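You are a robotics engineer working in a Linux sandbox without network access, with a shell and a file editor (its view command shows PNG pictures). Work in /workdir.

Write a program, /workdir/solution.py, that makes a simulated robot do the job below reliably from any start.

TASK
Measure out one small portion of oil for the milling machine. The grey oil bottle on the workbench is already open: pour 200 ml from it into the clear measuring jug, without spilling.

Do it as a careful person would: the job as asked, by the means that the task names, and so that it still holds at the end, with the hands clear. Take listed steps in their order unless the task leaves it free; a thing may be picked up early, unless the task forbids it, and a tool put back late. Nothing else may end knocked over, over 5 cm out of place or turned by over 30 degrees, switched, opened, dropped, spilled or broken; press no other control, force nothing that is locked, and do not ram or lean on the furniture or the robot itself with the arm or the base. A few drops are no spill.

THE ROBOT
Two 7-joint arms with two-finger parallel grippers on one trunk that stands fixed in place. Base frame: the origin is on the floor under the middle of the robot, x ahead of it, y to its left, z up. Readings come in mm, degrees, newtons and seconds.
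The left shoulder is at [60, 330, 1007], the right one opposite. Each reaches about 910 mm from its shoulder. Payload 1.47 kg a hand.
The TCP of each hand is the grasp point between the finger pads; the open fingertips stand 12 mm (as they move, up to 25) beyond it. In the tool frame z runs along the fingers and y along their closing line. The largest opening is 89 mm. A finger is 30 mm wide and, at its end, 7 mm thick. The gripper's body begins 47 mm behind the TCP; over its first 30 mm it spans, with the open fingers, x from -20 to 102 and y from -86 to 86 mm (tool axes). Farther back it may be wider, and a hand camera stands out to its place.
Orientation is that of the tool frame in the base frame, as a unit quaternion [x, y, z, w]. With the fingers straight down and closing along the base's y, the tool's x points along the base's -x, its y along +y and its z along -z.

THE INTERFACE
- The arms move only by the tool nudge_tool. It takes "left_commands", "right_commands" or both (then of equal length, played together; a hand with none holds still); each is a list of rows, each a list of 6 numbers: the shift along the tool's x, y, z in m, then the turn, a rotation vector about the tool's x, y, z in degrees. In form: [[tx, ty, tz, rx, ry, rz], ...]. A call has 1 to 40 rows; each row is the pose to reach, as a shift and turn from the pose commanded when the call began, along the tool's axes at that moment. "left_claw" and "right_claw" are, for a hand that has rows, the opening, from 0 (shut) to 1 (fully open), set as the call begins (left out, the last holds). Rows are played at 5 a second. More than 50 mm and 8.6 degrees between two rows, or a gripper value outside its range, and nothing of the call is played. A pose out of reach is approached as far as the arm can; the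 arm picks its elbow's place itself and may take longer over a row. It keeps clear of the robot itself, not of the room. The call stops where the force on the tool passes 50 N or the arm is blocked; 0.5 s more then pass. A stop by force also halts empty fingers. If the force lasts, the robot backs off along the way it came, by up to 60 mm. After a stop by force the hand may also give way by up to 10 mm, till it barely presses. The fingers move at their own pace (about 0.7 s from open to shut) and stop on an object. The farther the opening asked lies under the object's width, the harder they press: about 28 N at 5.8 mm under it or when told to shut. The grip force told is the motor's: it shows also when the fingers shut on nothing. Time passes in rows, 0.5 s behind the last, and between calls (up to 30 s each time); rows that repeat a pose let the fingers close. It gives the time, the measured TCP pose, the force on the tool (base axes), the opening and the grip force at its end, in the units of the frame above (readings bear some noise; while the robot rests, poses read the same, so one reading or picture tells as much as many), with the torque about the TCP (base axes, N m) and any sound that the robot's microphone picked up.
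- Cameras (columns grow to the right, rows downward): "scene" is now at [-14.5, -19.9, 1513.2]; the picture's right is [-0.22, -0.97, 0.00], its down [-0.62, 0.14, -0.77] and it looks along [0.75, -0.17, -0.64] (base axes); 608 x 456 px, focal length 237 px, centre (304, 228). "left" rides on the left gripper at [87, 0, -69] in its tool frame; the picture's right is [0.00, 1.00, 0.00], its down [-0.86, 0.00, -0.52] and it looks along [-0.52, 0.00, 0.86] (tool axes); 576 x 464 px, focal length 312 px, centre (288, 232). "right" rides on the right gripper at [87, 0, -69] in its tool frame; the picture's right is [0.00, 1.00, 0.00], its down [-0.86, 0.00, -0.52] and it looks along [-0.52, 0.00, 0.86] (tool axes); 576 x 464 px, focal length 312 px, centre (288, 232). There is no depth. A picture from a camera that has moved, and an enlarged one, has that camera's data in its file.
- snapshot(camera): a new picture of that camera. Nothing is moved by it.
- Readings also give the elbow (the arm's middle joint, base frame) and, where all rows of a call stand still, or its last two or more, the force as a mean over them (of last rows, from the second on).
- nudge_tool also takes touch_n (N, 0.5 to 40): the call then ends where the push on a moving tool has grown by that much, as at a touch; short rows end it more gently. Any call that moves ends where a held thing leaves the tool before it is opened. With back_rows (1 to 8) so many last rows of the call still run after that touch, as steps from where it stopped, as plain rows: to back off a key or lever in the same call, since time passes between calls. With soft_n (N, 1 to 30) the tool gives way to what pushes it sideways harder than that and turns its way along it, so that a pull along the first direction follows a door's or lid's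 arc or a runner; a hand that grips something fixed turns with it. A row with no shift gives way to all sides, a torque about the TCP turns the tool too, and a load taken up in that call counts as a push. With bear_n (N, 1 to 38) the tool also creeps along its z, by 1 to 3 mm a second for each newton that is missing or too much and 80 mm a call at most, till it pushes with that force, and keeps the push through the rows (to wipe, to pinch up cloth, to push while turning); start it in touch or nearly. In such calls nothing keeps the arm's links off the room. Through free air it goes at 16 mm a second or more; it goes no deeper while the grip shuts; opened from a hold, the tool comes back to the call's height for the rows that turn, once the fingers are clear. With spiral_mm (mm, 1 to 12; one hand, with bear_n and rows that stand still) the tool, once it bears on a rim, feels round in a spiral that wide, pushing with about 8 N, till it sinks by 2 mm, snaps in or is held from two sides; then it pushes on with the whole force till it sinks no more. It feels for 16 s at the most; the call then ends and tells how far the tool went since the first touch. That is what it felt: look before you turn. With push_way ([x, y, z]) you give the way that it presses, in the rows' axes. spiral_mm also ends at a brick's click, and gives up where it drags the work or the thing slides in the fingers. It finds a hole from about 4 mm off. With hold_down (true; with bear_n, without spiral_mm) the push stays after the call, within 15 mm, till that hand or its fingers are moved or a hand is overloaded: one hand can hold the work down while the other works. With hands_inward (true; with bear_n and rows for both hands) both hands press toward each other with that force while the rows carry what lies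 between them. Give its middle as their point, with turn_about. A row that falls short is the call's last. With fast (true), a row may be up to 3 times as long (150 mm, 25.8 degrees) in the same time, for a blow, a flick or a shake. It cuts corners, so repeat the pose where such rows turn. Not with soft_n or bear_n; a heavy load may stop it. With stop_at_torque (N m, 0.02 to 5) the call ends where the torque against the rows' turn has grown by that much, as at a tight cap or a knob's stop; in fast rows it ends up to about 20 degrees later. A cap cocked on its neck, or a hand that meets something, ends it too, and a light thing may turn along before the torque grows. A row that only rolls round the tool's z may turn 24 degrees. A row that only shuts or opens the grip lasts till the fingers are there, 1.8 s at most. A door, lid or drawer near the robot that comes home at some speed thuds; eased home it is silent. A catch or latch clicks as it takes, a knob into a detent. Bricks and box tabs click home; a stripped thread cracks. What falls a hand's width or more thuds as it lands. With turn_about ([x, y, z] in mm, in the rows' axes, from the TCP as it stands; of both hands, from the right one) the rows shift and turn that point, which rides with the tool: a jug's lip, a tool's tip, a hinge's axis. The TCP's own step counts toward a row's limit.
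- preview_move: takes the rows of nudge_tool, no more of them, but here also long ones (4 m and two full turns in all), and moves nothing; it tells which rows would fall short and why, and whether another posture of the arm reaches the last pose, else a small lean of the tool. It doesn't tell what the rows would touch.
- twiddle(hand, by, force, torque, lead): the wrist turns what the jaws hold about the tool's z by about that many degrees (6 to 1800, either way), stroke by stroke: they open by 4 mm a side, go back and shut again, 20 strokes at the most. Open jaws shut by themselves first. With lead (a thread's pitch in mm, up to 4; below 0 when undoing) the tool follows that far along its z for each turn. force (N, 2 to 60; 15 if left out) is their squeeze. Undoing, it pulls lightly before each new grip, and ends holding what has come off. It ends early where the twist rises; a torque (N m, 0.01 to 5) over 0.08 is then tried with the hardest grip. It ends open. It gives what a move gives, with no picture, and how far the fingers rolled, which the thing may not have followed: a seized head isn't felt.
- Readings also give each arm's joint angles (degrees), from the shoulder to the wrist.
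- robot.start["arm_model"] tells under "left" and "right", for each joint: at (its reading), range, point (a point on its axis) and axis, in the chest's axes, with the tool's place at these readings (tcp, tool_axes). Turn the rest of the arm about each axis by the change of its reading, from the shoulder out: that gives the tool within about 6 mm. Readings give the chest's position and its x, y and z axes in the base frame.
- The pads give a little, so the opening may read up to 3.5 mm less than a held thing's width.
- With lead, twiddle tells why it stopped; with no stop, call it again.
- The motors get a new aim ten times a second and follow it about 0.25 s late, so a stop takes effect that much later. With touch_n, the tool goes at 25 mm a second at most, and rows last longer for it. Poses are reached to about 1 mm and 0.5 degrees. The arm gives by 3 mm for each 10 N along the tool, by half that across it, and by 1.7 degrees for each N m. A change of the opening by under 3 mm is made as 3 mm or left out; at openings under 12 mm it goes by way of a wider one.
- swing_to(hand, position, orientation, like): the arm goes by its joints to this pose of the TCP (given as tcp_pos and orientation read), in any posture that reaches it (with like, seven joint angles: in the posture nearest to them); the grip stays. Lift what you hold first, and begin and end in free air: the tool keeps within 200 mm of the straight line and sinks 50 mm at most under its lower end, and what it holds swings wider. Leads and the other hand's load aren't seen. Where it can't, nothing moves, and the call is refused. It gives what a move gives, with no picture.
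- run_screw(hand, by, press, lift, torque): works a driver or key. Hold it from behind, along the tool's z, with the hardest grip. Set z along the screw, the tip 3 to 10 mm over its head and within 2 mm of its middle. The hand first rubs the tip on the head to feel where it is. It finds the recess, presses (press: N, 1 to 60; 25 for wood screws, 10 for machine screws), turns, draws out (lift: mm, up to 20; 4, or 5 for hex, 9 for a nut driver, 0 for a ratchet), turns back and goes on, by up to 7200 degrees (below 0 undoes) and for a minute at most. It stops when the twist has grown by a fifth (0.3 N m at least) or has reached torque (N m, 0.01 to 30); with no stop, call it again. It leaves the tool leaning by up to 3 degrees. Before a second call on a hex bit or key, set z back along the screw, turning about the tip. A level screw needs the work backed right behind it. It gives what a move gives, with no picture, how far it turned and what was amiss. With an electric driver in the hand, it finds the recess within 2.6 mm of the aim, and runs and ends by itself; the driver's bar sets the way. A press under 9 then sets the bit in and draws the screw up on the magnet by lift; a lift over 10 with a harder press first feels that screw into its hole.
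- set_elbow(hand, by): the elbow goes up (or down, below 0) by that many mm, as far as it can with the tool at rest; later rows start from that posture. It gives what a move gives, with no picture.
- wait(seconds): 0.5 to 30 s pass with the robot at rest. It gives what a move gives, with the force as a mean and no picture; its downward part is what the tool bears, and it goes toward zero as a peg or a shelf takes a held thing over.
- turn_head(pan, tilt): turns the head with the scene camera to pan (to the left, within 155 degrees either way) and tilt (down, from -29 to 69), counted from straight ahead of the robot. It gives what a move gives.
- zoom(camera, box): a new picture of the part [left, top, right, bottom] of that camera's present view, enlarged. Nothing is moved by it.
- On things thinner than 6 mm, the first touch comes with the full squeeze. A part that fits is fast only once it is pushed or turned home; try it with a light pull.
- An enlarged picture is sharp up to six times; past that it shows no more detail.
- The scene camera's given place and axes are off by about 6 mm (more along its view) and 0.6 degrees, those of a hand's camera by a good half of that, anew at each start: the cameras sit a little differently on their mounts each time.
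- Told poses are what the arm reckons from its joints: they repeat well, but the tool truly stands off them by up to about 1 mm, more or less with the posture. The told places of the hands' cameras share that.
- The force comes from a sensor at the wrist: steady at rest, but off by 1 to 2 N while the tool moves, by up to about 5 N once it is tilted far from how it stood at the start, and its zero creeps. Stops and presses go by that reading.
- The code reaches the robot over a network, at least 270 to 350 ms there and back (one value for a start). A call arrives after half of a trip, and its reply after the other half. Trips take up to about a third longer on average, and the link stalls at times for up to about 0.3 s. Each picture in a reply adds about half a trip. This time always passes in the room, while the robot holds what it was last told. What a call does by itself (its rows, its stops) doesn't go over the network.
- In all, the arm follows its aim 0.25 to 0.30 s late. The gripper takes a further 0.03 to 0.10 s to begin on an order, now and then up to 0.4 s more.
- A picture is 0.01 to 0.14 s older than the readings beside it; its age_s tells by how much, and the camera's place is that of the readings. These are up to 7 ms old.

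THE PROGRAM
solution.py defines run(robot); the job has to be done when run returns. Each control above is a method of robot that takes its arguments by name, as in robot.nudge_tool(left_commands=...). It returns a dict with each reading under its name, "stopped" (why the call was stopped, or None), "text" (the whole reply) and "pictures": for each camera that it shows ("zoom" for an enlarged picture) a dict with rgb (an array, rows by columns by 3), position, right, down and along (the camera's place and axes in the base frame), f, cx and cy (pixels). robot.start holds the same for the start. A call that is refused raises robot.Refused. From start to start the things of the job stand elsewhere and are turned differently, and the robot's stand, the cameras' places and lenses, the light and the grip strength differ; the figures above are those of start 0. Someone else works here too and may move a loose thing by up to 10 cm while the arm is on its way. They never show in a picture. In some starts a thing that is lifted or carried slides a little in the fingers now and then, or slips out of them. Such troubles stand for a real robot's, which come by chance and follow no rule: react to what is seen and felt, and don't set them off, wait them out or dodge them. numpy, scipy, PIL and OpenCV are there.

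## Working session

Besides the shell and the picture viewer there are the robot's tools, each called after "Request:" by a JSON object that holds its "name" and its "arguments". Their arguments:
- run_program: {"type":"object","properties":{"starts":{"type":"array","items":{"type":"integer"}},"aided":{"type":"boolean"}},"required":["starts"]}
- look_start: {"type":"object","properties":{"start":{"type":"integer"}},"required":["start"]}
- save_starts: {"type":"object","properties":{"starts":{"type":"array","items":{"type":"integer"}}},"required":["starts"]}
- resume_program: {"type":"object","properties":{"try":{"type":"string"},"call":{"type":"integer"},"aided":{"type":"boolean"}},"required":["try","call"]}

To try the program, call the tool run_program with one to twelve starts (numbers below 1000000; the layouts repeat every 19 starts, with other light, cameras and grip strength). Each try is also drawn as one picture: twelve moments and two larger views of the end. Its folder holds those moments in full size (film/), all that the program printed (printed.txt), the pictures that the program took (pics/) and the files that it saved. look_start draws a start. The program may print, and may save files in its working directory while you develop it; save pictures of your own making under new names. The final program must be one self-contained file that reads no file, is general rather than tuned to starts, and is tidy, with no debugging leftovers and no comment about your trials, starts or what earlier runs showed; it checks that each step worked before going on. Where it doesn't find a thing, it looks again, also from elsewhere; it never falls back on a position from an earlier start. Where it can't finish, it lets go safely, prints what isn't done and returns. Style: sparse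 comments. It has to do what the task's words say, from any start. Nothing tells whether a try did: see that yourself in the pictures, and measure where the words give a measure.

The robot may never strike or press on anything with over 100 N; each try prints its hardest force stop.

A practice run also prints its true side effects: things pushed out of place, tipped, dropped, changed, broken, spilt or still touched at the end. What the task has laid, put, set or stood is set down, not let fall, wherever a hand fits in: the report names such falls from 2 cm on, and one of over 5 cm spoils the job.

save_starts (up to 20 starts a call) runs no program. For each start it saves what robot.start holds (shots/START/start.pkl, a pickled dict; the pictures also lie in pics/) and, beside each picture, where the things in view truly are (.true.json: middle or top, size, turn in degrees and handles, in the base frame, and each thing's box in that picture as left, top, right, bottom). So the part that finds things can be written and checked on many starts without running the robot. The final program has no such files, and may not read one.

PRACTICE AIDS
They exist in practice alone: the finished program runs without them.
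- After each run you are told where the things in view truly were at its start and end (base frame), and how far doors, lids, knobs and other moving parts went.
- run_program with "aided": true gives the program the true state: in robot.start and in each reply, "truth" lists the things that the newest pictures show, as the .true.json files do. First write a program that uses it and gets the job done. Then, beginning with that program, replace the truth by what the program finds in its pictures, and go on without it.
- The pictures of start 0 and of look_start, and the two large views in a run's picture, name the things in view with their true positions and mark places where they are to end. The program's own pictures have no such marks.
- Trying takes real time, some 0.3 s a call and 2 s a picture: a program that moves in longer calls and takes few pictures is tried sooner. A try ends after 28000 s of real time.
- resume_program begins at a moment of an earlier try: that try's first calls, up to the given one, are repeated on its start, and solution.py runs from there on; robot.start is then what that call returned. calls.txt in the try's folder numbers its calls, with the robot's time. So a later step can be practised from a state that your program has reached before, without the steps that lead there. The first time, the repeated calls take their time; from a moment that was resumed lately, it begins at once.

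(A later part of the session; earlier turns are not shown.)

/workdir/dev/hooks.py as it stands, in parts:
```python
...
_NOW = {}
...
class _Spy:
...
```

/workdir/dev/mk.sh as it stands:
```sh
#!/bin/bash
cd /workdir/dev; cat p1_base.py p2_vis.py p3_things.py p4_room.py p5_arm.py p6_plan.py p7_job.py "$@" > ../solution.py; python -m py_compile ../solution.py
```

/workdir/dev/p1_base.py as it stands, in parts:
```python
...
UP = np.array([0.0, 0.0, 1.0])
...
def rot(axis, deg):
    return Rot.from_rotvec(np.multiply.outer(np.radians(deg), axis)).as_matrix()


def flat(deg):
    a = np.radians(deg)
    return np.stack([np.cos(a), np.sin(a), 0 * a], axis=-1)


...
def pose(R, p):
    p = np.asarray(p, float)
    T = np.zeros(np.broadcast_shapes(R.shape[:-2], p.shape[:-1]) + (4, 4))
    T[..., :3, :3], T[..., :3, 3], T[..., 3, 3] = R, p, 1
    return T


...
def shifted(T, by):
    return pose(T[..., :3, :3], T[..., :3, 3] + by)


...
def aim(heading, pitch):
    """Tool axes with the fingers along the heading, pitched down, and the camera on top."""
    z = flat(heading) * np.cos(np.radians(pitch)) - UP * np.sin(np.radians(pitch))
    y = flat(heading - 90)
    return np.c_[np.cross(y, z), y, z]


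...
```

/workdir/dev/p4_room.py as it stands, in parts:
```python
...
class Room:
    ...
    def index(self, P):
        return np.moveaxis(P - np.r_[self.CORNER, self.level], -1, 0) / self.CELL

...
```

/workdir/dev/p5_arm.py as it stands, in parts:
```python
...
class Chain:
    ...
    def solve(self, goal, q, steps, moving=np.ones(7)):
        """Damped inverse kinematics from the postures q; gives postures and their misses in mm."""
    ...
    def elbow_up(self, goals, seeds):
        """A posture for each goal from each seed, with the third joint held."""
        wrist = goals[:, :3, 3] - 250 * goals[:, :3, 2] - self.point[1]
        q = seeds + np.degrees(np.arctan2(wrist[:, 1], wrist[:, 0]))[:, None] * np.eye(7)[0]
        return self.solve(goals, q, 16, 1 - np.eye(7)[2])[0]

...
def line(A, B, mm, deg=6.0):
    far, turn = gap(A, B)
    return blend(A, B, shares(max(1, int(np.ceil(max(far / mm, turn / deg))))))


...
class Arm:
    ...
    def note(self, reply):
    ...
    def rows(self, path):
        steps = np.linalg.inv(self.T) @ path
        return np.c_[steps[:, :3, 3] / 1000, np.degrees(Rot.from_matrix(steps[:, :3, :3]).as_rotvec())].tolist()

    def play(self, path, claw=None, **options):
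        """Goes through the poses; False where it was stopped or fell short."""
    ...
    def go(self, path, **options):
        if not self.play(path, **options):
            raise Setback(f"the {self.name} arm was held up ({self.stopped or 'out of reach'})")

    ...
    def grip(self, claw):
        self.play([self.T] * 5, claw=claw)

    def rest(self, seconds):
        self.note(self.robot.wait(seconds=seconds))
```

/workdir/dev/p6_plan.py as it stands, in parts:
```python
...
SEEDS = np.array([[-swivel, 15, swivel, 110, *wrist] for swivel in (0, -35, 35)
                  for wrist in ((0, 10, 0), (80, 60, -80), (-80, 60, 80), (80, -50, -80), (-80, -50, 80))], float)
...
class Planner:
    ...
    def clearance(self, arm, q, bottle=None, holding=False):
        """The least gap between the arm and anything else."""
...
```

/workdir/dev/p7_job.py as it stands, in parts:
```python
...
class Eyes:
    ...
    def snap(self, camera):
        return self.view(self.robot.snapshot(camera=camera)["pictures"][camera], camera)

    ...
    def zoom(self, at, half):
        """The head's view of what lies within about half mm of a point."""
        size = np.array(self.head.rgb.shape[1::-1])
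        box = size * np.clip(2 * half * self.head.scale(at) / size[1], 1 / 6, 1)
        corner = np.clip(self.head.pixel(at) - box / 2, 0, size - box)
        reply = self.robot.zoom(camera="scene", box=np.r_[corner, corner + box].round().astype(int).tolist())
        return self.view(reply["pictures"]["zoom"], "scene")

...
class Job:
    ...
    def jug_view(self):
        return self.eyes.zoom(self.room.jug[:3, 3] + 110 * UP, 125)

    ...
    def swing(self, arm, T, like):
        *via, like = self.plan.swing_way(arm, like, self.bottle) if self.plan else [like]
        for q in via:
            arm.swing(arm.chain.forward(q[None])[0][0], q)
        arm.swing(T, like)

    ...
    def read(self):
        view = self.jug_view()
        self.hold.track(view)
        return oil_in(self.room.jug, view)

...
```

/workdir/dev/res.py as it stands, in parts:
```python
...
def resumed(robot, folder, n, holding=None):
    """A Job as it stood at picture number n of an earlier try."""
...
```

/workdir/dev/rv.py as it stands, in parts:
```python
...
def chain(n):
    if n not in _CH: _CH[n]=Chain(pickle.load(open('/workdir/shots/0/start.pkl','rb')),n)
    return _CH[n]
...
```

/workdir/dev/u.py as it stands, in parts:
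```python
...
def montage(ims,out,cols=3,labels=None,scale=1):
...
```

Request:
{"name": "resume_program", "arguments": {"try": "011_start1", "call": 48, "aided": true}}

```text
start 1: the program ran to its end; ended at 130 s after 45 calls; force stops 0; side effects: jug is still touched; picture: runs/015_start1/film.png
truly, at the start (base frame, mm): way oil bottle middle [561.0, -144.0, 991.0], turned -43.0 degrees; measuring jug middle [698.0, 104.0, 954.0], turned -91.0 degrees
truly, at the end (base frame, mm): way oil bottle middle [744.0, 280.0, 995.0], turned 2.0 degrees; measuring jug middle [682.0, 64.0, 961.0], turned -88.0 degrees; spray button middle [800.0, -130.0, 1051.0], slid to -0.0 (shut 0.0, open 4.0); oil spray can middle [800.0, -130.0, 964.0], turned -90.0 degrees; lid middle [850.0, 0.0, 891.0], turned -90.0 degrees; left workbench drawer middle [717.0, 29.0, 757.0], slid to 0.0 (shut 0.0, open 465.0); microfibre cloth middle [694.0, 293.0, 883.0], its own corners [[537.0, 459.0, 884.0], [527.0, 139.0, 883.0], [827.0, 139.0, 884.0], [848.0, 458.0, 883.0]], 97% lying open; job card middle [600.0, -300.0, 881.0], turned -90.0 degrees; deburring stone middle [610.0, -490.0, 892.0], turned 0.0 degrees; ear defenders middle [1050.0, -70.0, 921.0], turned -90.0 degrees; rubber stamp middle [780.0, -330.0, 919.0], turned -90.0 degrees; funnel middle [1030.0, 130.0, 942.0], turned -90.0 degrees
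truly, parts that move: left workbench drawer slides from 0 (shut) to 465 (open) mm: 0 at the start, 0 to 0 on the way, 0 at the end; spray button slides from 0 (shut) to 4 (open) mm: -0 at the start, -0 to -0 on the way, -0 at the end
cost [75.9]
jug pose [ 23.    7.    0.  108.4  14.3  20.4 -18.3] [45.7]
5 [ 0.2  0.8 -0.2] ([692.0, 96.0, 957.0], -88.0, 1) [699.0, 316.0, 883.0] ([749.0, 300.0, 995.0], -4.0, 0)
10 [ 0.7  1.2 -0.1] ([690.0, 92.0, 957.0], -88.0, 1) [698.0, 313.0, 883.0] ([749.0, 298.0, 995.0], -2.0, 0)
15 [ 0.8  1.4 -0.1] ([689.0, 88.0, 958.0], -88.0, 1) [698.0, 311.0, 883.0] ([749.0, 298.0, 995.0], -2.0, 0)
20 [ 0.5  1.2 -0.5] ([688.0, 84.0, 958.0], -88.0, 2) [698.0, 308.0, 883.0] ([748.0, 295.0, 995.0], 0.0, 0)
25 [ 0.5  1.3 -0.4] ([687.0, 82.0, 959.0], -88.0, 3) [698.0, 308.0, 883.0] ([748.0, 295.0, 995.0], 0.0, 0)
30 [ 0.6  1.1 -0.6] ([686.0, 77.0, 959.0], -88.0, 3) [696.0, 303.0, 883.0] ([747.0, 291.0, 995.0], 1.0, 0)
35 [ 0.9  1.5 -0.8] ([685.0, 73.0, 960.0], -88.0, 5) [696.0, 301.0, 883.0] ([746.0, 289.0, 995.0], 2.0, 0)
40 [ 0.5  1.  -0.5] ([683.0, 69.0, 961.0], -88.0, 5) [695.0, 297.0, 883.0] ([745.0, 285.0, 995.0], 2.0, 0)
45 [ 0.6  0.9 -0.8] ([682.0, 64.0, 961.0], -88.0, 5) [694.0, 293.0, 883.0] ([744.0, 280.0, 995.0], 2.0, 0)
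```

```bash
cd /workdir/dev; cat > exp4.py <<'E'
def go_above(job, arm, T, up):
    above = shifted(T, up * UP)
    qs = arm.chain.elbow_up(np.array([above] * len(SEEDS)), SEEDS)
    ok = arm.chain.solve(above, qs, 0)[1] < 2
    k = np.argmax(np.where(ok, np.minimum(job.plan.clearance(arm, qs, job.bottle), 40) - 0.01 * np.abs(qs - arm.q).sum(axis=1), -999))
    print(arm.name, qs[k], job.plan.clearance(arm, qs[k:k + 1], job.bottle))
    job.swing(arm, above, qs[k])
def run(robot):
    robot = _Spy(robot)
    job = resumed(robot, "011_start1", 20, None)
    L, Rr = job.arms["left"], job.arms["right"]
    J = job.room.jug
    TL = pose(aim(-5, 60), [J[0, 3], J[1, 3] + 140, job.room.level + 45])
    go_above(job, L, TL, 120)
    L.grip(0)
    L.go(line(L.T, TL, 25))
    T = pose(aim(30, 45), J[:3, 3] + 136 * J[:3, 2] + 56 * flat(-60) - 4 * flat(30))
    go_above(job, Rr, T, 70)
    Rr.grip(0.4)
    Rr.go(line(Rr.T, T, 10))
    Rr.grip(0)
    L.play(line(L.T, shifted(TL, -45 * UP), 1.5), touch_n=22)
    L.rest(1); print("press", L.force, L.at[:3, 3])
    Rr.go(line(Rr.T, shifted(T, 6 * UP), 3))
    Rr.rest(1); f0 = Rr.force; job.jug_view()
    for d in range(5, 65, 5):
        Rr.go(line(Rr.T, shifted(T, 6 * UP + d * flat(275)), 5))
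        Rr.rest(0.8); job.jug_view()
        print(d, Rr.force - f0, _NOW["measuring jug"], _NOW["microfibre cloth"][0])
E
./mk.sh hooks.py res.py exp4.py
```

```text
(no output)
```

Request:
{"name": "resume_program", "arguments": {"try": "011_start1", "call": 19, "aided": true}}

```text
start 1: the program ran to its end; ended at 96 s after 49 calls; force stops 0; side effects: jug was pushed out of place; jug is still touched; rag is still touched; picture: runs/016_start1/film.png
truly, at the start (base frame, mm): way oil bottle middle [561.0, -144.0, 991.0], turned -43.0 degrees; measuring jug middle [698.0, 104.0, 954.0], turned -91.0 degrees
truly, at the end (base frame, mm): way oil bottle middle [561.0, -144.0, 991.0], turned -43.0 degrees; measuring jug middle [701.0, 53.0, 963.0], turned -90.0 degrees; microfibre cloth middle [699.0, 278.0, 884.0], its own corners [[532.0, 442.0, 884.0], [543.0, 119.0, 883.0], [849.0, 118.0, 884.0], [855.0, 440.0, 883.0]], 99% lying open; spray button middle [800.0, -130.0, 1051.0], slid to -0.0 (shut 0.0, open 4.0); oil spray can middle [800.0, -130.0, 964.0], turned -90.0 degrees; lid middle [850.0, 0.0, 891.0], turned -90.0 degrees; left workbench drawer middle [717.0, 29.0, 757.0], slid to 0.0 (shut 0.0, open 465.0); ear defenders middle [1050.0, -70.0, 921.0], turned -90.0 degrees; funnel middle [1030.0, 130.0, 942.0], turned -90.0 degrees; job card middle [600.0, -300.0, 881.0], turned -90.0 degrees; rubber stamp middle [780.0, -330.0, 919.0], turned -90.0 degrees; spray bottle trigger middle [1030.0, -234.0, 1105.0], turned to -0.0 degrees (shut 0.0, open 20.0); spray bottle middle [1030.0, -270.0, 1015.0], turned -90.0 degrees
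truly, parts that move: spray button slides from 0 (shut) to 4 (open) mm: -0 at the start, -0 to -0 on the way, -0 at the end; left workbench drawer slides from 0 (shut) to 465 (open) mm: 0 at the start, 0 to 0 on the way, 0 at the end; spray bottle trigger turns from 0 (shut) to 20 (open) degrees: -0 at the start, -0 to -0 on the way, -0 at the end
left [  6.4  10.2   0.  103.3  -1.2  36.5   2.1] [17.9]
right [31.1 29.6  0.  77.  -1.6 28.4  2.1] [45.]
press [ 0.6 -0.7  2.2] [695.  260.4 911.1]
5 [ 0.2  1.4 -0.2] ([699.0, 97.0, 957.0], -89.0, 1) [701.0, 316.0, 883.0]
10 [ 0.3  2.6 -0.5] ([699.0, 94.0, 957.0], -89.0, 2) [701.0, 313.0, 883.0]
15 [ 0.5  2.8 -0.3] ([700.0, 91.0, 959.0], -89.0, 3) [701.0, 312.0, 883.0]
20 [ 0.4  3.1 -0.6] ([699.0, 88.0, 960.0], -89.0, 5) [700.0, 311.0, 883.0]
25 [ 0.5  3.1 -1.2] ([699.0, 85.0, 962.0], -89.0, 7) [700.0, 310.0, 883.0]
30 [ 0.2  2.7 -0.6] ([699.0, 81.0, 962.0], -90.0, 7) [700.0, 306.0, 884.0]
35 [ 0.4  3.4 -0.9] ([699.0, 78.0, 962.0], -90.0, 8) [700.0, 303.0, 884.0]
40 [ 0.5  3.4 -1.1] ([700.0, 72.0, 963.0], -90.0, 8) [700.0, 298.0, 884.0]
45 [ 0.4  3.5 -0.8] ([700.0, 68.0, 963.0], -90.0, 8) [699.0, 294.0, 884.0]
50 [ 0.4  3.2 -0.9] ([700.0, 62.0, 963.0], -90.0, 8) [699.0, 288.0, 884.0]
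55 [ 0.4  3.4 -1.1] ([701.0, 58.0, 963.0], -90.0, 8) [699.0, 283.0, 884.0]
60 [ 0.3  3.9 -0.9] ([701.0, 53.0, 963.0], -90.0, 8) [699.0, 278.0, 884.0]
```

```bash
cd /workdir/dev; grep -n "left" ../runs/016_start1/log.txt | cut -c1-330 | tail -4; python - <<'E'
s=open('exp4.py').read()
a=s.index("    T = pose(aim(30, 45)")
s=s[:a]+'''    T = pose(aim(8, 15), J[:3, 3] + 64 * J[:3, 2] - 97 * J[:3, 1] + 2 * flat(8))
    before = shifted(T, -70 * T[:3, 2])
    go_above(job, Rr, before, 100)
    Rr.grip(0.4)
    Rr.go(line(Rr.T, before, 20)); job.eyes.snap("right")
    Rr.go(line(Rr.T, T, 10)); job.eyes.snap("right")
    Rr.grip(0); print("width", Rr.width)
    L.play(line(L.T, shifted(TL, -13 * UP), 3))
    L.play([L.T] * 20, bear_n=30, hold_down=True, push_way=(-L.T[2, :3]).tolist())
    L.rest(1); print("press", L.force, L.at[:3, 3])
    Rr.go(line(Rr.T, shifted(T, 6 * UP), 3))
    Rr.rest(1); f0 = Rr.force; job.jug_view()
    for d in range(5, 65, 5):
        Rr.go(line(Rr.T, shifted(T, 6 * UP + d * flat(270)), 5))
        Rr.rest(0.8); job.jug_view()
        print(d, Rr.force - f0, _NOW["measuring jug"], _NOW["microfibre cloth"][0])
'''
open('exp4.py','w').write(s)
E
./mk.sh hooks.py res.py exp4.py
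```

```text
3:  #2 swing_to left 0 29.5 [ 695.   260.3 1045.5] [  9  10  -3 103   0  36   2] F [ 0.  -0.8 -0.4] M [0.14, 0.01, 0.04] 88.8  
4:  #3 nudge_tool left 5 31.9 [ 694.5  260.3 1045.7] [  9  10  -3 103   0  37   2] F [-0.4 -0.3 -0.1] M [0.06, -0.05, 0.0] 0.0  
5:  #4 nudge_tool left 5 33.7 [694.4 260.5 925. ] [  9  18  -2 113   0  18   2] F [-0.5 -0.8 -0.2] M [0.12, -0.07, 0.04] 0.0  
12:  #9 nudge_tool left 30 50.5 [696.4 260.3 911.2] [  9  20  -2 114   0  16   2] F [ 0.  -0.7  2.5] M [0.12, -0.03, 0.03] 0.0 stopped in row 24 (left hand): the force on the tool changed by as much as was asked; the commanded pose now lies on the row's line, as far along as the tool got 
```

Request:
{"name": "resume_program", "arguments": {"try": "011_start1", "call": 19, "aided": true}}

```text
start 1: the program crashed; ended at 72 s after 28 calls; force stops 0; side effects: jug is still touched; rag is still touched; picture: runs/017_start1/film.png
truly, at the start (base frame, mm): way oil bottle middle [561.0, -144.0, 991.0], turned -43.0 degrees; measuring jug middle [698.0, 104.0, 954.0], turned -91.0 degrees
truly, at the end (base frame, mm): way oil bottle middle [561.0, -144.0, 991.0], turned -43.0 degrees; measuring jug middle [693.0, 89.0, 956.0], turned -88.0 degrees; microfibre cloth middle [702.0, 305.0, 883.0], its own corners [[538.0, 471.0, 884.0], [534.0, 167.0, 883.0], [844.0, 140.0, 884.0], [861.0, 463.0, 883.0]], 98% lying open; lid middle [850.0, 0.0, 891.0], turned -90.0 degrees; oil spray can middle [800.0, -130.0, 964.0], turned -90.0 degrees; left workbench drawer middle [717.0, 29.0, 757.0], slid to 0.0 (shut 0.0, open 465.0); spray button middle [800.0, -130.0, 1051.0], slid to -0.0 (shut 0.0, open 4.0); ear defenders middle [1050.0, -70.0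, 921.0], turned -90.0 degrees; funnel middle [1030.0, 130.0, 942.0], turned -90.0 degrees; rubber stamp middle [780.0, -330.0, 919.0], turned -90.0 degrees; spray bottle middle [1030.0, -270.0, 1015.0], turned -90.0 degrees; spray bottle trigger middle [1030.0, -234.0, 1105.0], turned to -0.0 degrees (shut 0.0, open 20.0)
truly, parts that move: left workbench drawer slides from 0 (shut) to 465 (open) mm: 0 at the start, 0 to 0 on the way, 0 at the end; spray button slides from 0 (shut) to 4 (open) mm: -0 at the start, -0 to -0 on the way, -0 at the end; spray bottle trigger turns from 0 (shut) to 20 (open) degrees: -0 at the start, -0 to -0 on the way, -0 at the end
left [  6.4  10.2   0.  103.3  -1.2  36.5   2.1] [17.9]
right [ 77.4  28.6 -35.  110.6  63.8 -33.7 -30.6] [31.1]
width 10.0
press [-8.7  0.6 30.1] [698.3 260.  909.9]
5 [ 0.4  1.6 -0.6] ([693.0, 99.0, 956.0], -88.0, 1) [701.0, 314.0, 883.0]
10 [ 0.4  4.5 -1.1] ([693.0, 96.0, 956.0], -88.0, 1) [701.0, 312.0, 883.0]
15 [ 0.7  6.6 -1.8] ([693.0, 93.0, 956.0], -88.0, 1) [701.0, 308.0, 883.0]
Traceback (most recent call last):
  File "solution.py", line 1358, in run
    Rr.go(line(Rr.T, shifted(T, 6 * UP + d * flat(270)), 5))
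    ~~~~~^^^^^^^^^^^^^^^^^^^^^^^^^^^^^^^^^^^^^^^^^^^^^^^^^^^
  File "solution.py", line 678, in go
    raise Setback(f"the {self.name} arm was held up ({self.stopped or 'out of reach'})")
<run_path>.Setback: the right arm was held up (out of reach)
```

```bash
cd /workdir/dev; tail -4 ../runs/017_start1/log.txt | cut -c1-220; tail -3 ../runs/017_start1/calls.txt; cat > exp5.py <<'E'
def run(robot):
    robot = _Spy(robot)
    job = resumed(robot, "011_start1", 20, None)
    L, Rr = job.arms["left"], job.arms["right"]
    T = Rr.T
    for d in range(4, 52, 4):
        Rr.note(robot.nudge_tool(right_commands=Rr.rows(np.array([shifted(T, d * flat(270))] * 3)))); Rr.T = shifted(T, d * flat(270))
        r = robot.wait(seconds=0.8); Rr.note(r); L.note(r); job.eyes.zoom(job.room.jug[:3, 3] + [0, 50, 20], 110)
        print(d, Rr.force, L.force, L.at[:3, 3], _NOW["measuring jug"], _NOW["microfibre cloth"][0])
E
./mk.sh hooks.py res.py exp5.py
```

```text
  #25 nudge_tool right 1 68.8 [695.6  13.3 952.3] [ 61  47 -26 103  45 -38  -8] F [ 1.1  8.3 -1.6] M [0.46, -0.14, -0.32] 9.6  
   TRUTH measuring jug ([693.0, 89.0, 956.0], -88.0, 1)
   TRUTH microfibre cloth ([702.0, 305.0, 883.0], None, None)
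  #28 nudge_tool right 1 72.0 [695.5   9.9 951.6] [ 60  46 -25 104  44 -39  -7] F [ 1.6 10.7 -1.4] M [0.53, -0.07, -0.39] 9.6  
45 70.4 s wait
46 70.8 s zoom
47 72.0 s nudge_tool
```

Request:
{"name": "resume_program", "arguments": {"try": "017_start1", "call": 47, "aided": true}}

```text
start 1: the program ran to its end; ended at 116 s after 37 calls; force stops 0; side effects: jug is still touched; rag is still touched; picture: runs/018_start1/film.png
truly, at the start (base frame, mm): way oil bottle middle [561.0, -144.0, 991.0], turned -43.0 degrees; measuring jug middle [698.0, 104.0, 954.0], turned -91.0 degrees
truly, at the end (base frame, mm): way oil bottle middle [561.0, -144.0, 991.0], turned -43.0 degrees; measuring jug middle [691.0, 57.0, 961.0], turned -91.0 degrees; microfibre cloth middle [704.0, 280.0, 884.0], its own corners [[546.0, 451.0, 884.0], [536.0, 146.0, 883.0], [841.0, 110.0, 884.0], [867.0, 432.0, 883.0]], 97% lying open; oil spray can middle [800.0, -130.0, 964.0], turned -90.0 degrees; lid middle [850.0, 0.0, 891.0], turned -90.0 degrees; spray button middle [800.0, -130.0, 1051.0], slid to -0.0 (shut 0.0, open 4.0); left workbench drawer middle [717.0, 29.0, 757.0], slid to 0.0 (shut 0.0, open 465.0); rubber stamp middle [780.0, -330.0, 919.0], turned -90.0 degrees; ear defenders middle [1050.0, -70.0, 921.0], turned -90.0 degrees; funnel middle [1030.0, 130.0, 942.0], turned -90.0 degrees; spray bottle middle [1030.0, -270.0, 1015.0], turned -90.0 degrees; spray bottle trigger middle [1030.0, -234.0, 1105.0], turned to -0.0 degrees (shut 0.0, open 20.0)
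truly, parts that move: left workbench drawer slides from 0 (shut) to 465 (open) mm: 0 at the start, 0 to 0 on the way, 0 at the end; spray button slides from 0 (shut) to 4 (open) mm: -0 at the start, -0 to -0 on the way, -0 at the end; spray bottle trigger turns from 0 (shut) to 20 (open) degrees: -0 at the start, -0 to -0 on the way, -0 at the end
4 [ 1.8 11.7 -1.7] [-4.4 -3.7 29.4] [699.8 255.8 910. ] ([693.0, 87.0, 956.0], -89.0, 1) [702.0, 303.0, 883.0]
8 [ 1.5 13.3 -1.9] [-4.1 -5.5 29.1] [700.1 254.1 909.9] ([693.0, 84.0, 957.0], -89.0, 1) [703.0, 301.0, 883.0]
12 [ 1.8 14.7 -1.9] [-3.5 -6.8 29.1] [700.2 252.6 910. ] ([693.0, 81.0, 957.0], -89.0, 1) [703.0, 299.0, 883.0]
16 [ 1.7 15.6 -2.2] [-2.9 -8.2 28.8] [700.6 251.1 910.1] ([693.0, 79.0, 958.0], -90.0, 1) [703.0, 297.0, 883.0]
20 [ 2.  17.1 -2.6] [-2.8 -9.6 28.7] [700.1 249.8 909.9] ([693.0, 76.0, 958.0], -90.0, 2) [704.0, 295.0, 884.0]
24 [ 2.2 18.4 -3. ] [ -2.6 -11.1  28.3] [700.2 248.2 910.1] ([693.0, 73.0, 959.0], -90.0, 2) [704.0, 292.0, 884.0]
28 [ 2.1 19.6 -3.1] [ -2.3 -12.3  28.4] [700.1 246.9 910.1] ([693.0, 70.0, 960.0], -90.0, 3) [704.0, 291.0, 884.0]
32 [ 2.2 21.  -3.4] [ -2.3 -14.4  28.9] [700.  245.2 910.1] ([692.0, 67.0, 960.0], -90.0, 3) [704.0, 288.0, 884.0]
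36 [ 2.2 22.3 -3.9] [ -2.  -15.3  28.7] [699.8 243.8 910. ] ([692.0, 65.0, 961.0], -90.0, 4) [704.0, 287.0, 884.0]
40 [ 1.9 24.2 -4.2] [ -2.1 -16.9  28.9] [699.7 241.8 909.9] ([692.0, 62.0, 961.0], -91.0, 4) [704.0, 284.0, 884.0]
44 [ 2.2 25.4 -4.8] [ -1.9 -18.2  28.6] [699.7 240.2 910. ] ([691.0, 60.0, 961.0], -91.0, 4) [704.0, 283.0, 884.0]
48 [ 2.5 26.9 -5.3] [ -2.3 -20.1  28.6] [699.6 238.2 910. ] ([691.0, 57.0, 961.0], -91.0, 5) [704.0, 280.0, 884.0]
```

```bash
cd /workdir/dev; ls ../runs/018_start1/pics | grep png; python -c "
from u import *
import glob
fs=sorted(glob.glob('/workdir/runs/018_start1/pics/*zoom.png'))
g=sorted(glob.glob('/workdir/runs/017_start1/pics/0[1-9]*right.png'))
ims=[np.clip(np.array(Image.open(f).convert('RGB'))*1.4,0,255).astype(np.uint8) for f in (fs[0],fs[-1])]+g[-2:]
montage(ims,'/tmp/m.png',cols=2,scale=1.3)
"
```

```text
062_scene.png
065_zoom.png
069_zoom.png
073_zoom.png
076_zoom.png
080_zoom.png
084_zoom.png
087_zoom.png
091_zoom.png
095_zoom.png
098_zoom.png
102_zoom.png
105_zoom.png
```

View /tmp/m.png

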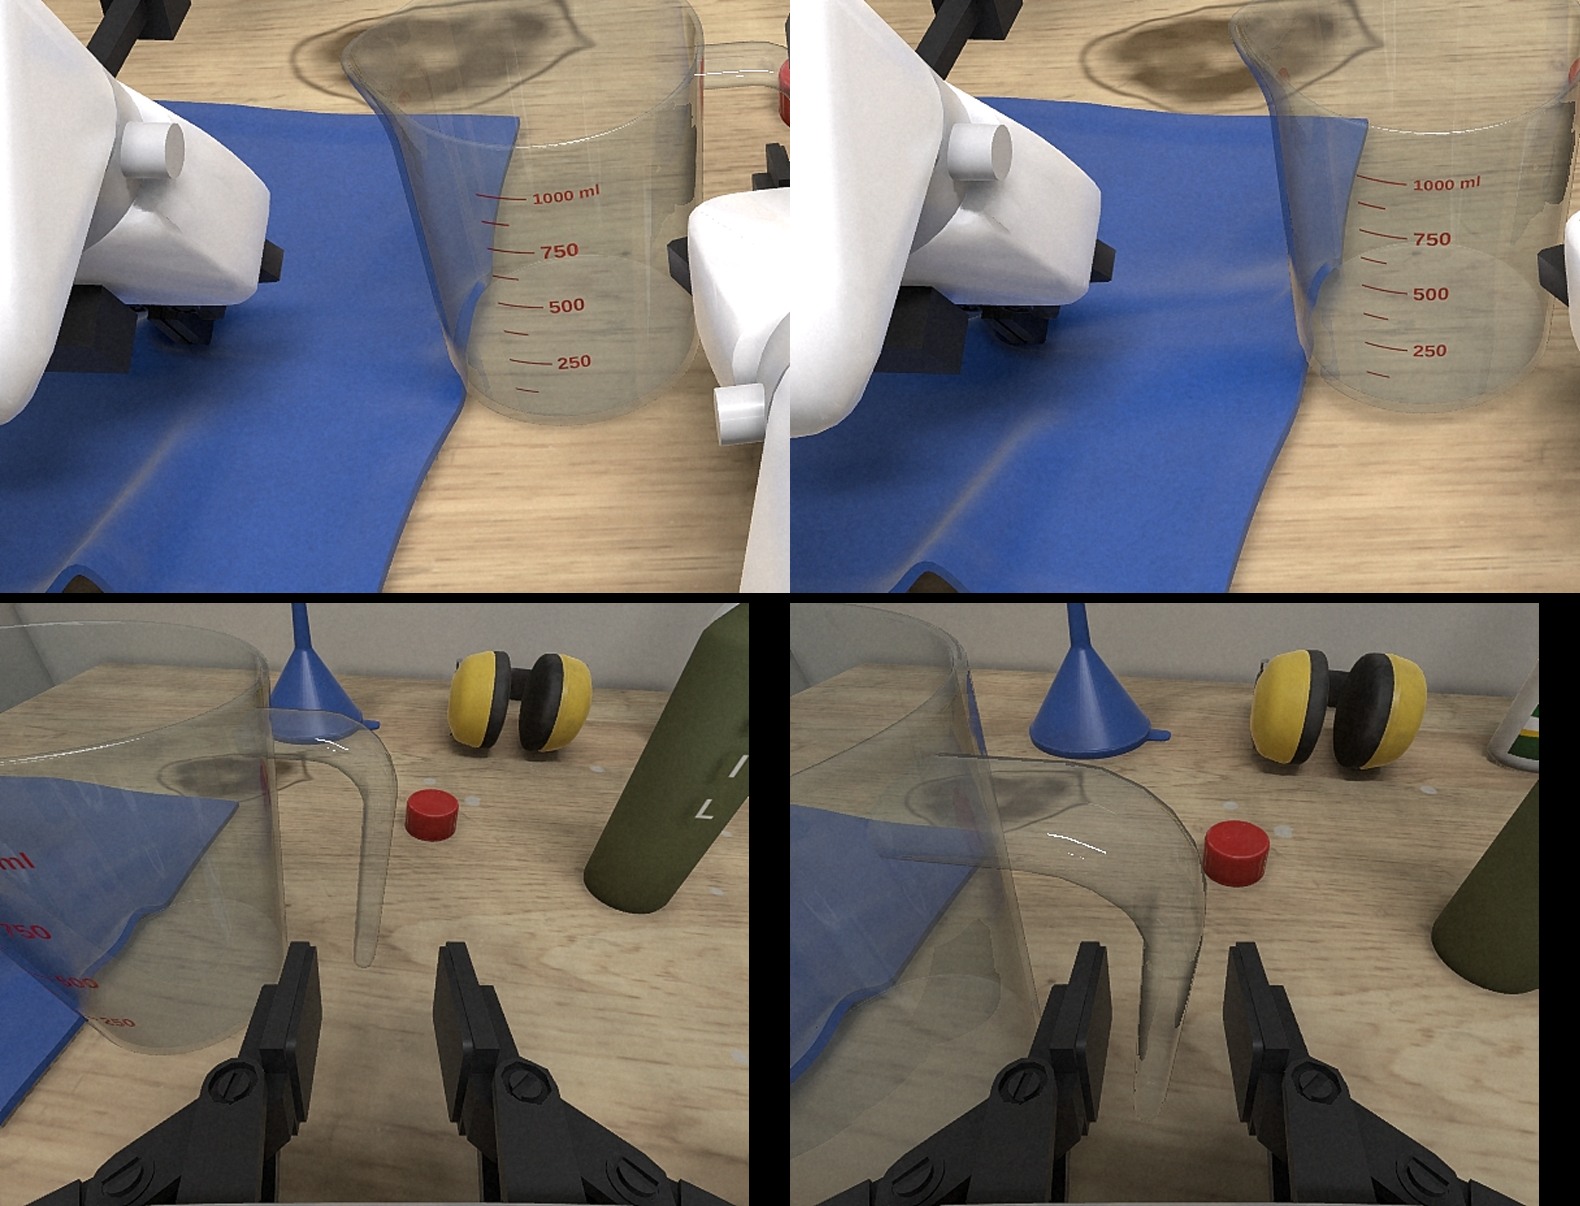

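```bash
cd /workdir/dev; python - <<'E'
s=open('exp4.py').read()
a=s.index("def run(robot)")
s=s[:a]+'''def run(robot):
    robot = _Spy(robot)
    job = resumed(robot, "011_start1", 20, None)
    L = job.arms["left"]
    J = job.room.jug
    G = pose(aim(-5, 15), [2, -97, 75])
    T = J @ G
    before = shifted(T, -70 * T[:3, 2])
    go_above(job, L, before, 100)
    L.grip(0.4)
    L.go(line(L.T, before, 20)); L.go(line(L.T, T, 10))
    L.grip(0); print("width", L.width)
    E = np.array([0, 48, 0.0]); E0 = J[:3, 3] + E
    def jp(th, back, extra=0):
        R = rot([1, 0, 0], -th)
        low = min(0, (R @ [0, 24, 143])[2])
        return pose(R, E0 + [0, -back, 10 - low + extra] - R @ E)
    def look(tag):
        L.rest(0.6); job.eyes.zoom(J[:3, 3] + [0, 50, 60], 170)
        print(tag, L.force, _NOW["measuring jug"], _NOW["microfibre cloth"][0])
    L.go(line(L.T, jp(0, 0) @ G, 3)); look(0)
    for a, b in ((0, 50), (50, 80), (80, 100)):
        L.go(np.array([jp(t, 0) for t in np.arange(a + 5, b + 1, 5)]) @ G); look(b)
    for back in range(30, 181, 30):
        L.go(line(L.T, jp(100, back) @ G, 8)); look(back)
    L.go(line(L.T, jp(100, 180, 50) @ G, 8)); look("up")
'''
open('exp6.py','w').write(s)
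E
./mk.sh hooks.py res.py exp6.py
```

```text
(no output)
```

Request:
{"name": "resume_program", "arguments": {"try": "011_start1", "call": 19, "aided": true}}

```text
start 1: the program ran to its end; ended at 81 s after 39 calls; force stops 0; side effects: jug tipped; jug was pushed out of place; rag was pushed out of place; jug is still touched; picture: runs/019_start1/film.png
truly, at the start (base frame, mm): way oil bottle middle [561.0, -144.0, 991.0], turned -43.0 degrees; measuring jug middle [698.0, 104.0, 954.0], turned -91.0 degrees
truly, at the end (base frame, mm): way oil bottle middle [561.0, -144.0, 991.0], turned -43.0 degrees; measuring jug middle [710.0, 66.0, 1048.0], turned 99.0 degrees; microfibre cloth middle [705.0, 95.0, 908.0], its own corners [[532.0, 240.0, 884.0], [590.0, -69.0, 925.0], [755.0, -27.0, 900.0], [856.0, 247.0, 883.0]], 78% lying open; spray button middle [800.0, -130.0, 1051.0], slid to -0.0 (shut 0.0, open 4.0); lid middle [850.0, -10.0, 891.0], turned -77.0 degrees; oil spray can middle [800.0, -130.0, 964.0], turned -90.0 degrees; left workbench drawer middle [717.0, 29.0, 757.0], slid to 0.0 (shut 0.0, open 465.0); deburring stone middle [610.0, -490.0, 892.0], turned 0.0 degrees; funnel middle [1030.0, 130.0, 942.0], turned -90.0 degrees; job card middle [600.0, -300.0, 881.0], turned -90.0 degrees; ear defenders middle [1050.0, -70.0, 921.0], turned -90.0 degrees
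truly, parts that move: spray button slides from 0 (shut) to 4 (open) mm: -0 at the start, -0 to -0 on the way, -0 at the end; left workbench drawer slides from 0 (shut) to 465 (open) mm: 0 at the start, 0 to 0 on the way, 0 at the end; spray bottle trigger turns from 0 (shut) to 20 (open) degrees: -0 at the start, -0 to -0 on the way, -0 at the end
left [ 47.3  21.9   0.  109.6  68.4 -45.6 -48.3] [34.7]
width 9.6
0 [-0.9 -1.  -1.8] ([709.0, 102.0, 962.0], -91.0, 3) [703.0, 315.0, 883.0]
50 [-0.9 -1.  -1.8] ([709.0, 177.0, 989.0], -92.0, 52) [703.0, 307.0, 883.0]
80 [-0.8 -1.4 -1.6] ([709.0, 223.0, 973.0], -98.0, 82) [703.0, 307.0, 884.0]
100 [-1.3 -1.  -1.8] ([710.0, 246.0, 998.0], 98.0, 102) [704.0, 297.0, 893.0]
30 [-0.8 -0.9 -2.1] ([709.0, 216.0, 998.0], 98.0, 102) [705.0, 267.0, 893.0]
60 [-1.  -0.9 -1.8] ([710.0, 186.0, 997.0], 98.0, 102) [705.0, 237.0, 893.0]
90 [-1.  -0.8 -2.1] ([710.0, 155.0, 998.0], 99.0, 102) [705.0, 206.0, 893.0]
120 [-1.  -0.8 -1.8] ([710.0, 126.0, 997.0], 99.0, 102) [706.0, 178.0, 893.0]
150 [-0.9 -1.1 -2.1] ([710.0, 96.0, 998.0], 99.0, 102) [706.0, 147.0, 893.0]
180 [-1.  -0.9 -1.9] ([710.0, 66.0, 998.0], 99.0, 102) [705.0, 116.0, 893.0]
up [-0.9 -1.  -1.8] ([710.0, 66.0, 1048.0], 99.0, 102) [705.0, 95.0, 908.0]
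```

```bash
cd /workdir/dev; python -c "
from u import *
import glob
fs=sorted(glob.glob('/workdir/runs/019_start1/pics/*zoom.png'))
print(len(fs))
ims=[np.clip(np.array(Image.open(f).convert('RGB'))*1.3,0,255).astype(np.uint8) for f in [fs[k] for k in (0,1,2,3,5,10)]]
montage(ims,'/tmp/m.png',cols=3)
"
```

```text
12
```

View /tmp/m.png

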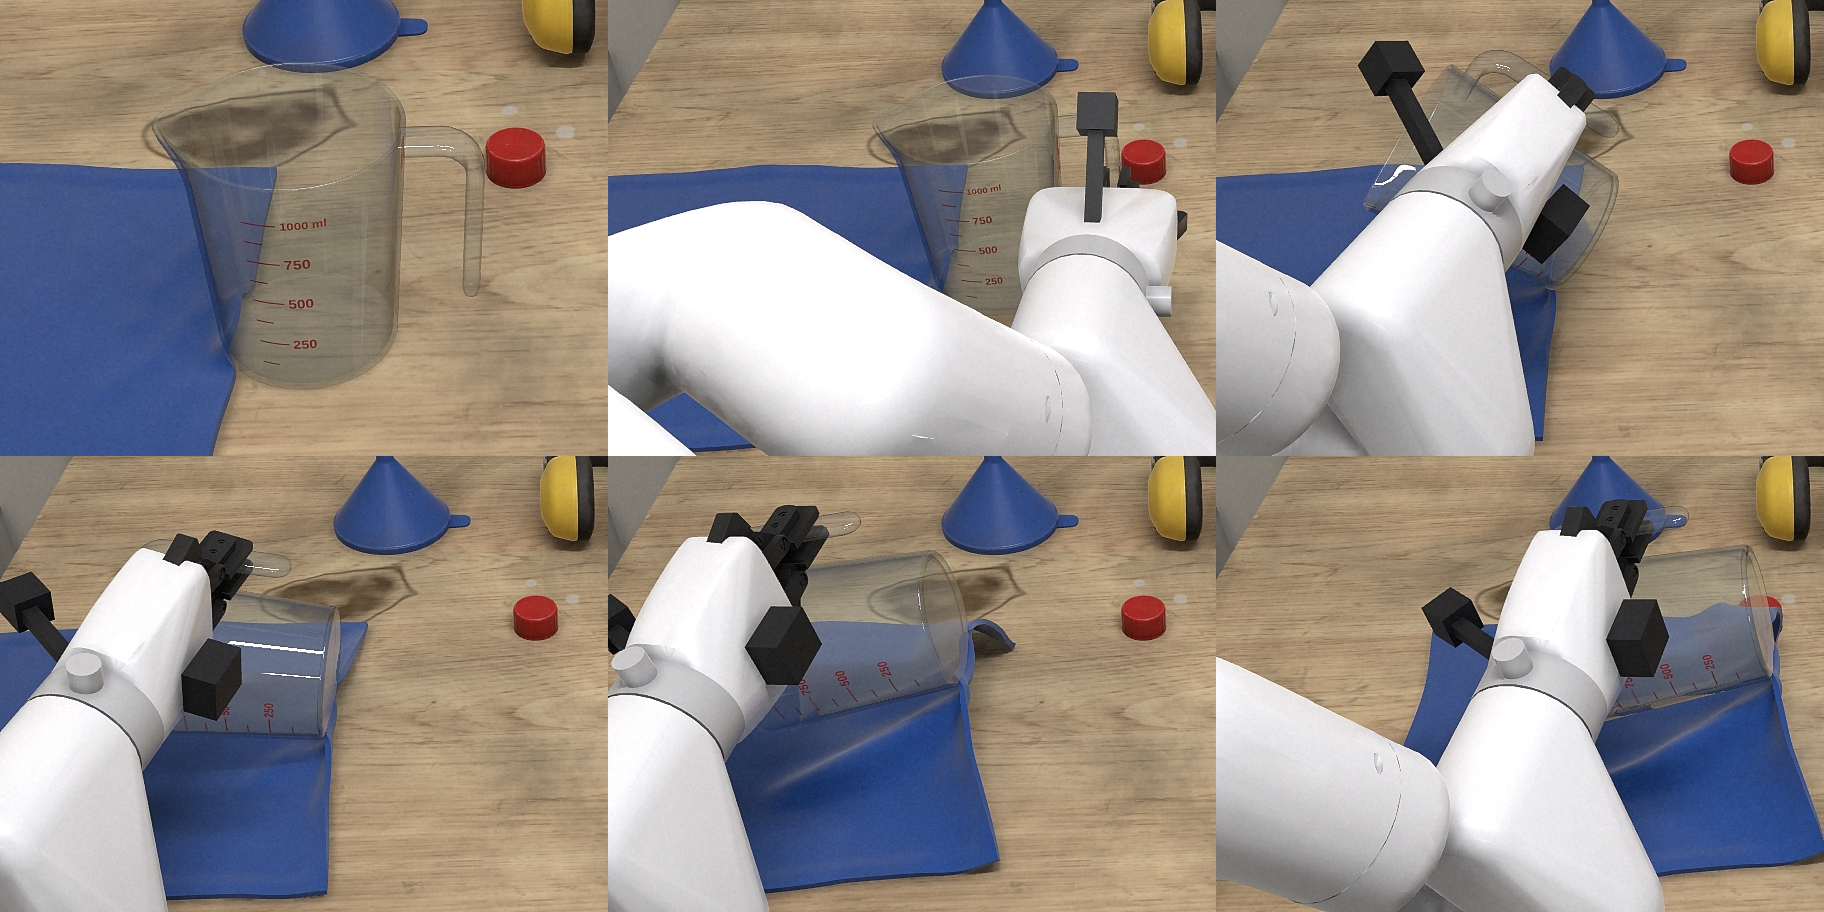

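```bash
cd /workdir/dev; python - <<'E'
s=open('exp4.py').read()
a=s.index("def run(robot)")
s=s[:a]+'''def run(robot):
    robot = _Spy(robot)
    job = resumed(robot, "011_start1", 20, None)
    L, Rr = job.arms["left"], job.arms["right"]
    J = job.room.jug
    TL = pose(aim(5, 60), [J[0, 3], J[1, 3] + 295, job.room.level + 45])
    go_above(job, L, TL, 120)
    L.grip(0)
    L.go(line(L.T, shifted(TL, -13 * UP), 15))
    G = pose(aim(8, 15), [2, -97, 75])
    T = J @ G
    before = shifted(T, -70 * T[:3, 2])
    go_above(job, Rr, before, 100)
    Rr.grip(0.4)
    Rr.go(line(Rr.T, before, 20)); Rr.go(line(Rr.T, T, 10))
    Rr.grip(0); print("width", Rr.width)
    E = np.array([0, 48, 0.0]); E0 = J[:3, 3] + E
    def jp(th, back, extra=0):
        R = rot([1, 0, 0], -th)
        low = min(0, (R @ [0, 24, 143])[2])
        return pose(R, E0 + [0, -back, 10 - low + extra] - R @ E)
    def look(tag):
        Rr.rest(0.6); job.eyes.zoom(J[:3, 3] + [0, 80, 40], 150)
        print(tag, Rr.force, _NOW["measuring jug"], _NOW["microfibre cloth"][0])
    Rr.go(line(Rr.T, jp(0, 0) @ G, 3))
    Rr.go(np.array([jp(t, 0) for t in np.arange(5, 86, 5)]) @ G); look(85)
    f0 = Rr.force
    L.play([L.T] * 20, bear_n=25, hold_down=True, push_way=(-L.T[2, :3]).tolist())
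    for back in list(range(6, 61, 6)) + list(range(80, 181, 20)):
        T = jp(85, back) @ G
        Rr.note(robot.nudge_tool(right_commands=Rr.rows(line(Rr.T, T, 6)))); Rr.T = T; look(back)
        if np.linalg.norm(Rr.force - f0) > 14: break
'''
open('exp7.py','w').write(s)
E
./mk.sh hooks.py res.py exp7.py
```

```text
(no output)
```

Request:
{"name": "resume_program", "arguments": {"try": "011_start1", "call": 19, "aided": true}}

```text
start 1: the program crashed; ended at 55 s after 12 calls; force stops 0; side effects: jug tipped; jug was pushed out of place; jug is still touched; rag is still touched; picture: runs/020_start1/film.png
truly, at the start (base frame, mm): way oil bottle middle [561.0, -144.0, 991.0], turned -43.0 degrees; measuring jug middle [698.0, 104.0, 954.0], turned -91.0 degrees
truly, at the end (base frame, mm): way oil bottle middle [561.0, -144.0, 991.0], turned -43.0 degrees; measuring jug middle [691.0, 217.0, 974.0], turned -72.0 degrees; microfibre cloth middle [697.0, 309.0, 884.0], its own corners [[540.0, 479.0, 884.0], [531.0, 156.0, 883.0], [839.0, 143.0, 883.0], [860.0, 466.0, 883.0]], 99% lying open; lid middle [850.0, 0.0, 891.0], turned -90.0 degrees; left workbench drawer middle [717.0, 29.0, 757.0], slid to 0.0 (shut 0.0, open 465.0); spray button middle [800.0, -130.0, 1051.0], slid to -0.0 (shut 0.0, open 4.0); oil spray can middle [800.0, -130.0, 964.0], turned -90.0 degrees; funnel middle [1030.0, 130.0, 942.0], turned -90.0 degrees; ear defenders middle [1050.0, -70.0, 921.0], turned -90.0 degrees
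truly, parts that move: left workbench drawer slides from 0 (shut) to 465 (open) mm: 0 at the start, 0 to 0 on the way, 0 at the end; spray button slides from 0 (shut) to 4 (open) mm: -0 at the start, -0 to -0 on the way, -0 at the end; spray bottle trigger turns from 0 (shut) to 20 (open) degrees: -0 at the start, -0 to -0 on the way, -0 at the end
left [ -8.1  10.6   0.  102.7   2.5  36.7  -4.7] [74.]
right [ 77.1  26.4 -35.  111.5  62.  -32.9 -29.1] [33.]
width 9.6
Traceback (most recent call last):
  File "solution.py", line 1361, in run
    Rr.go(np.array([jp(t, 0) for t in np.arange(5, 86, 5)]) @ G); look(85)
    ~~~~~^^^^^^^^^^^^^^^^^^^^^^^^^^^^^^^^^^^^^^^^^^^^^^^^^^^^^^^
  File "solution.py", line 678, in go
    raise Setback(f"the {self.name} arm was held up ({self.stopped or 'out of reach'})")
<run_path>.Setback: the right arm was held up (out of reach)
```

```bash
cd /workdir/dev; tail -3 ../runs/020_start1/log.txt | cut -c1-250; tail -2 ../runs/020_start1/calls.txt; cat > exp8.py <<'E'
def run(robot):
    robot = _Spy(robot)
    job = resumed(robot, "011_start1", 20, None)
    L, Rr = job.arms["left"], job.arms["right"]
    J = job.room.jug
    G = pose(aim(8, 15), [2, -97, 75])
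    T0 = Rr.T
    print((T0 @ np.linalg.inv(G))[:3])
    def look(tag):
        Rr.rest(0.6); job.eyes.zoom(J[:3, 3] + [0, 80, 40], 150)
        print(tag, Rr.force, _NOW["measuring jug"], _NOW["microfibre cloth"][0])
    look(0); f0 = Rr.force
    L.play([L.T] * 20, bear_n=25, hold_down=True, push_way=(-L.T[2, :3]).tolist())
    for back in list(range(6, 61, 6)) + list(range(80, 181, 20)):
        T = shifted(T0, [0, -back, 0])
        Rr.note(robot.nudge_tool(right_commands=Rr.rows(line(Rr.T, T, 6)))); Rr.T = T; look(back)
        if np.linalg.norm(Rr.force - f0) > 14: break
E
./mk.sh hooks.py res.py exp8.py
```

```text
   TRUTH measuring jug ([690.0, 217.0, 974.0], -72.0, 78)
   TRUTH microfibre cloth ([697.0, 309.0, 884.0], None, None)
  #12 nudge_tool right 17 54.7 [ 695.9  207.2 1054.6] [  64   86 -104   22   31   58   -7] F [-0.5  0.  -1.4] M [0.06, -0.01, 0.07] 9.6  
30 50.7 s nudge_tool
31 54.7 s nudge_tool
```

Request:
{"name": "resume_program", "arguments": {"try": "020_start1", "call": 31, "aided": true}}

```text
start 1: the program ran to its end; ended at 106 s after 46 calls; force stops 0; side effects: jug tipped; jug was pushed out of place; jug is still touched; rag is still touched; picture: runs/021_start1/film.png
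truly, at the start (base frame, mm): way oil bottle middle [561.0, -144.0, 991.0], turned -43.0 degrees; measuring jug middle [698.0, 104.0, 954.0], turned -91.0 degrees
truly, at the end (base frame, mm): way oil bottle middle [561.0, -144.0, 991.0], turned -43.0 degrees; measuring jug middle [694.0, 137.0, 998.0], turned -92.0 degrees; microfibre cloth middle [705.0, 289.0, 885.0], its own corners [[555.0, 461.0, 884.0], [545.0, 138.0, 883.0], [844.0, 122.0, 884.0], [855.0, 446.0, 883.0]], 95% lying open; spray button middle [800.0, -130.0, 1051.0], slid to -0.0 (shut 0.0, open 4.0); lid middle [850.0, 0.0, 891.0], turned -90.0 degrees; oil spray can middle [800.0, -130.0, 964.0], turned -90.0 degrees; left workbench drawer middle [717.0, 29.0, 757.0], slid to 0.0 (shut 0.0, open 465.0); funnel middle [1030.0, 130.0, 942.0], turned -90.0 degrees; ear defenders middle [1050.0, -70.0, 921.0], turned -90.0 degrees; job card middle [600.0, -300.0, 881.0], turned -90.0 degrees; rubber stamp middle [780.0, -330.0, 919.0], turned -90.0 degrees
truly, parts that move: left workbench drawer slides from 0 (shut) to 465 (open) mm: 0 at the start, 0 to 0 on the way, 0 at the end; spray button slides from 0 (shut) to 4 (open) mm: -0 at the start, -0 to -0 on the way, -0 at the end; spray bottle trigger turns from 0 (shut) to 20 (open) degrees: -0 at the start, -0 to -0 on the way, -0 at the end
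[[  1.   -0.   -0.  693.7]
 [  0.    0.2   1.  157.7]
 [ -0.   -1.    0.2 942.5]]
0 [-0.3  0.1 -1.5] ([691.0, 217.0, 974.0], -72.0, 78) [697.0, 309.0, 884.0]
6 [ 0.3  1.9 -1.9] ([690.0, 212.0, 975.0], -72.0, 78) [699.0, 307.0, 884.0]
12 [-0.3  3.5 -1.7] ([690.0, 208.0, 974.0], -73.0, 77) [699.0, 305.0, 884.0]
18 [ 0.5  5.2 -2.1] ([688.0, 205.0, 974.0], -74.0, 76) [699.0, 303.0, 884.0]
24 [ 0.4  5.7 -1.8] ([688.0, 201.0, 976.0], -77.0, 74) [700.0, 302.0, 884.0]
30 [ 0.5  5.9 -2. ] ([689.0, 198.0, 976.0], -79.0, 72) [700.0, 302.0, 884.0]
36 [ 0.4  6.3 -1.7] ([690.0, 195.0, 977.0], -81.0, 71) [700.0, 302.0, 884.0]
42 [ 0.1  6.6 -1.8] ([690.0, 192.0, 978.0], -82.0, 69) [700.0, 302.0, 884.0]
48 [ 0.2  6.8 -1.7] ([691.0, 189.0, 979.0], -84.0, 67) [701.0, 301.0, 884.0]
54 [ 0.4  6.8 -2. ] ([691.0, 186.0, 979.0], -85.0, 65) [701.0, 301.0, 884.0]
60 [ 0.2  7.1 -1.8] ([691.0, 182.0, 981.0], -86.0, 63) [701.0, 301.0, 884.0]
80 [ 0.3  8.  -2.1] ([692.0, 172.0, 984.0], -89.0, 58) [702.0, 299.0, 884.0]
100 [ 0.1  9.6 -1.7] ([694.0, 160.0, 989.0], -90.0, 52) [703.0, 297.0, 884.0]
120 [ 0.1 11.2 -2.3] ([694.0, 149.0, 994.0], -92.0, 47) [704.0, 294.0, 885.0]
140 [ 0.2 14.1 -2.5] ([694.0, 137.0, 998.0], -92.0, 43) [705.0, 289.0, 885.0]
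```

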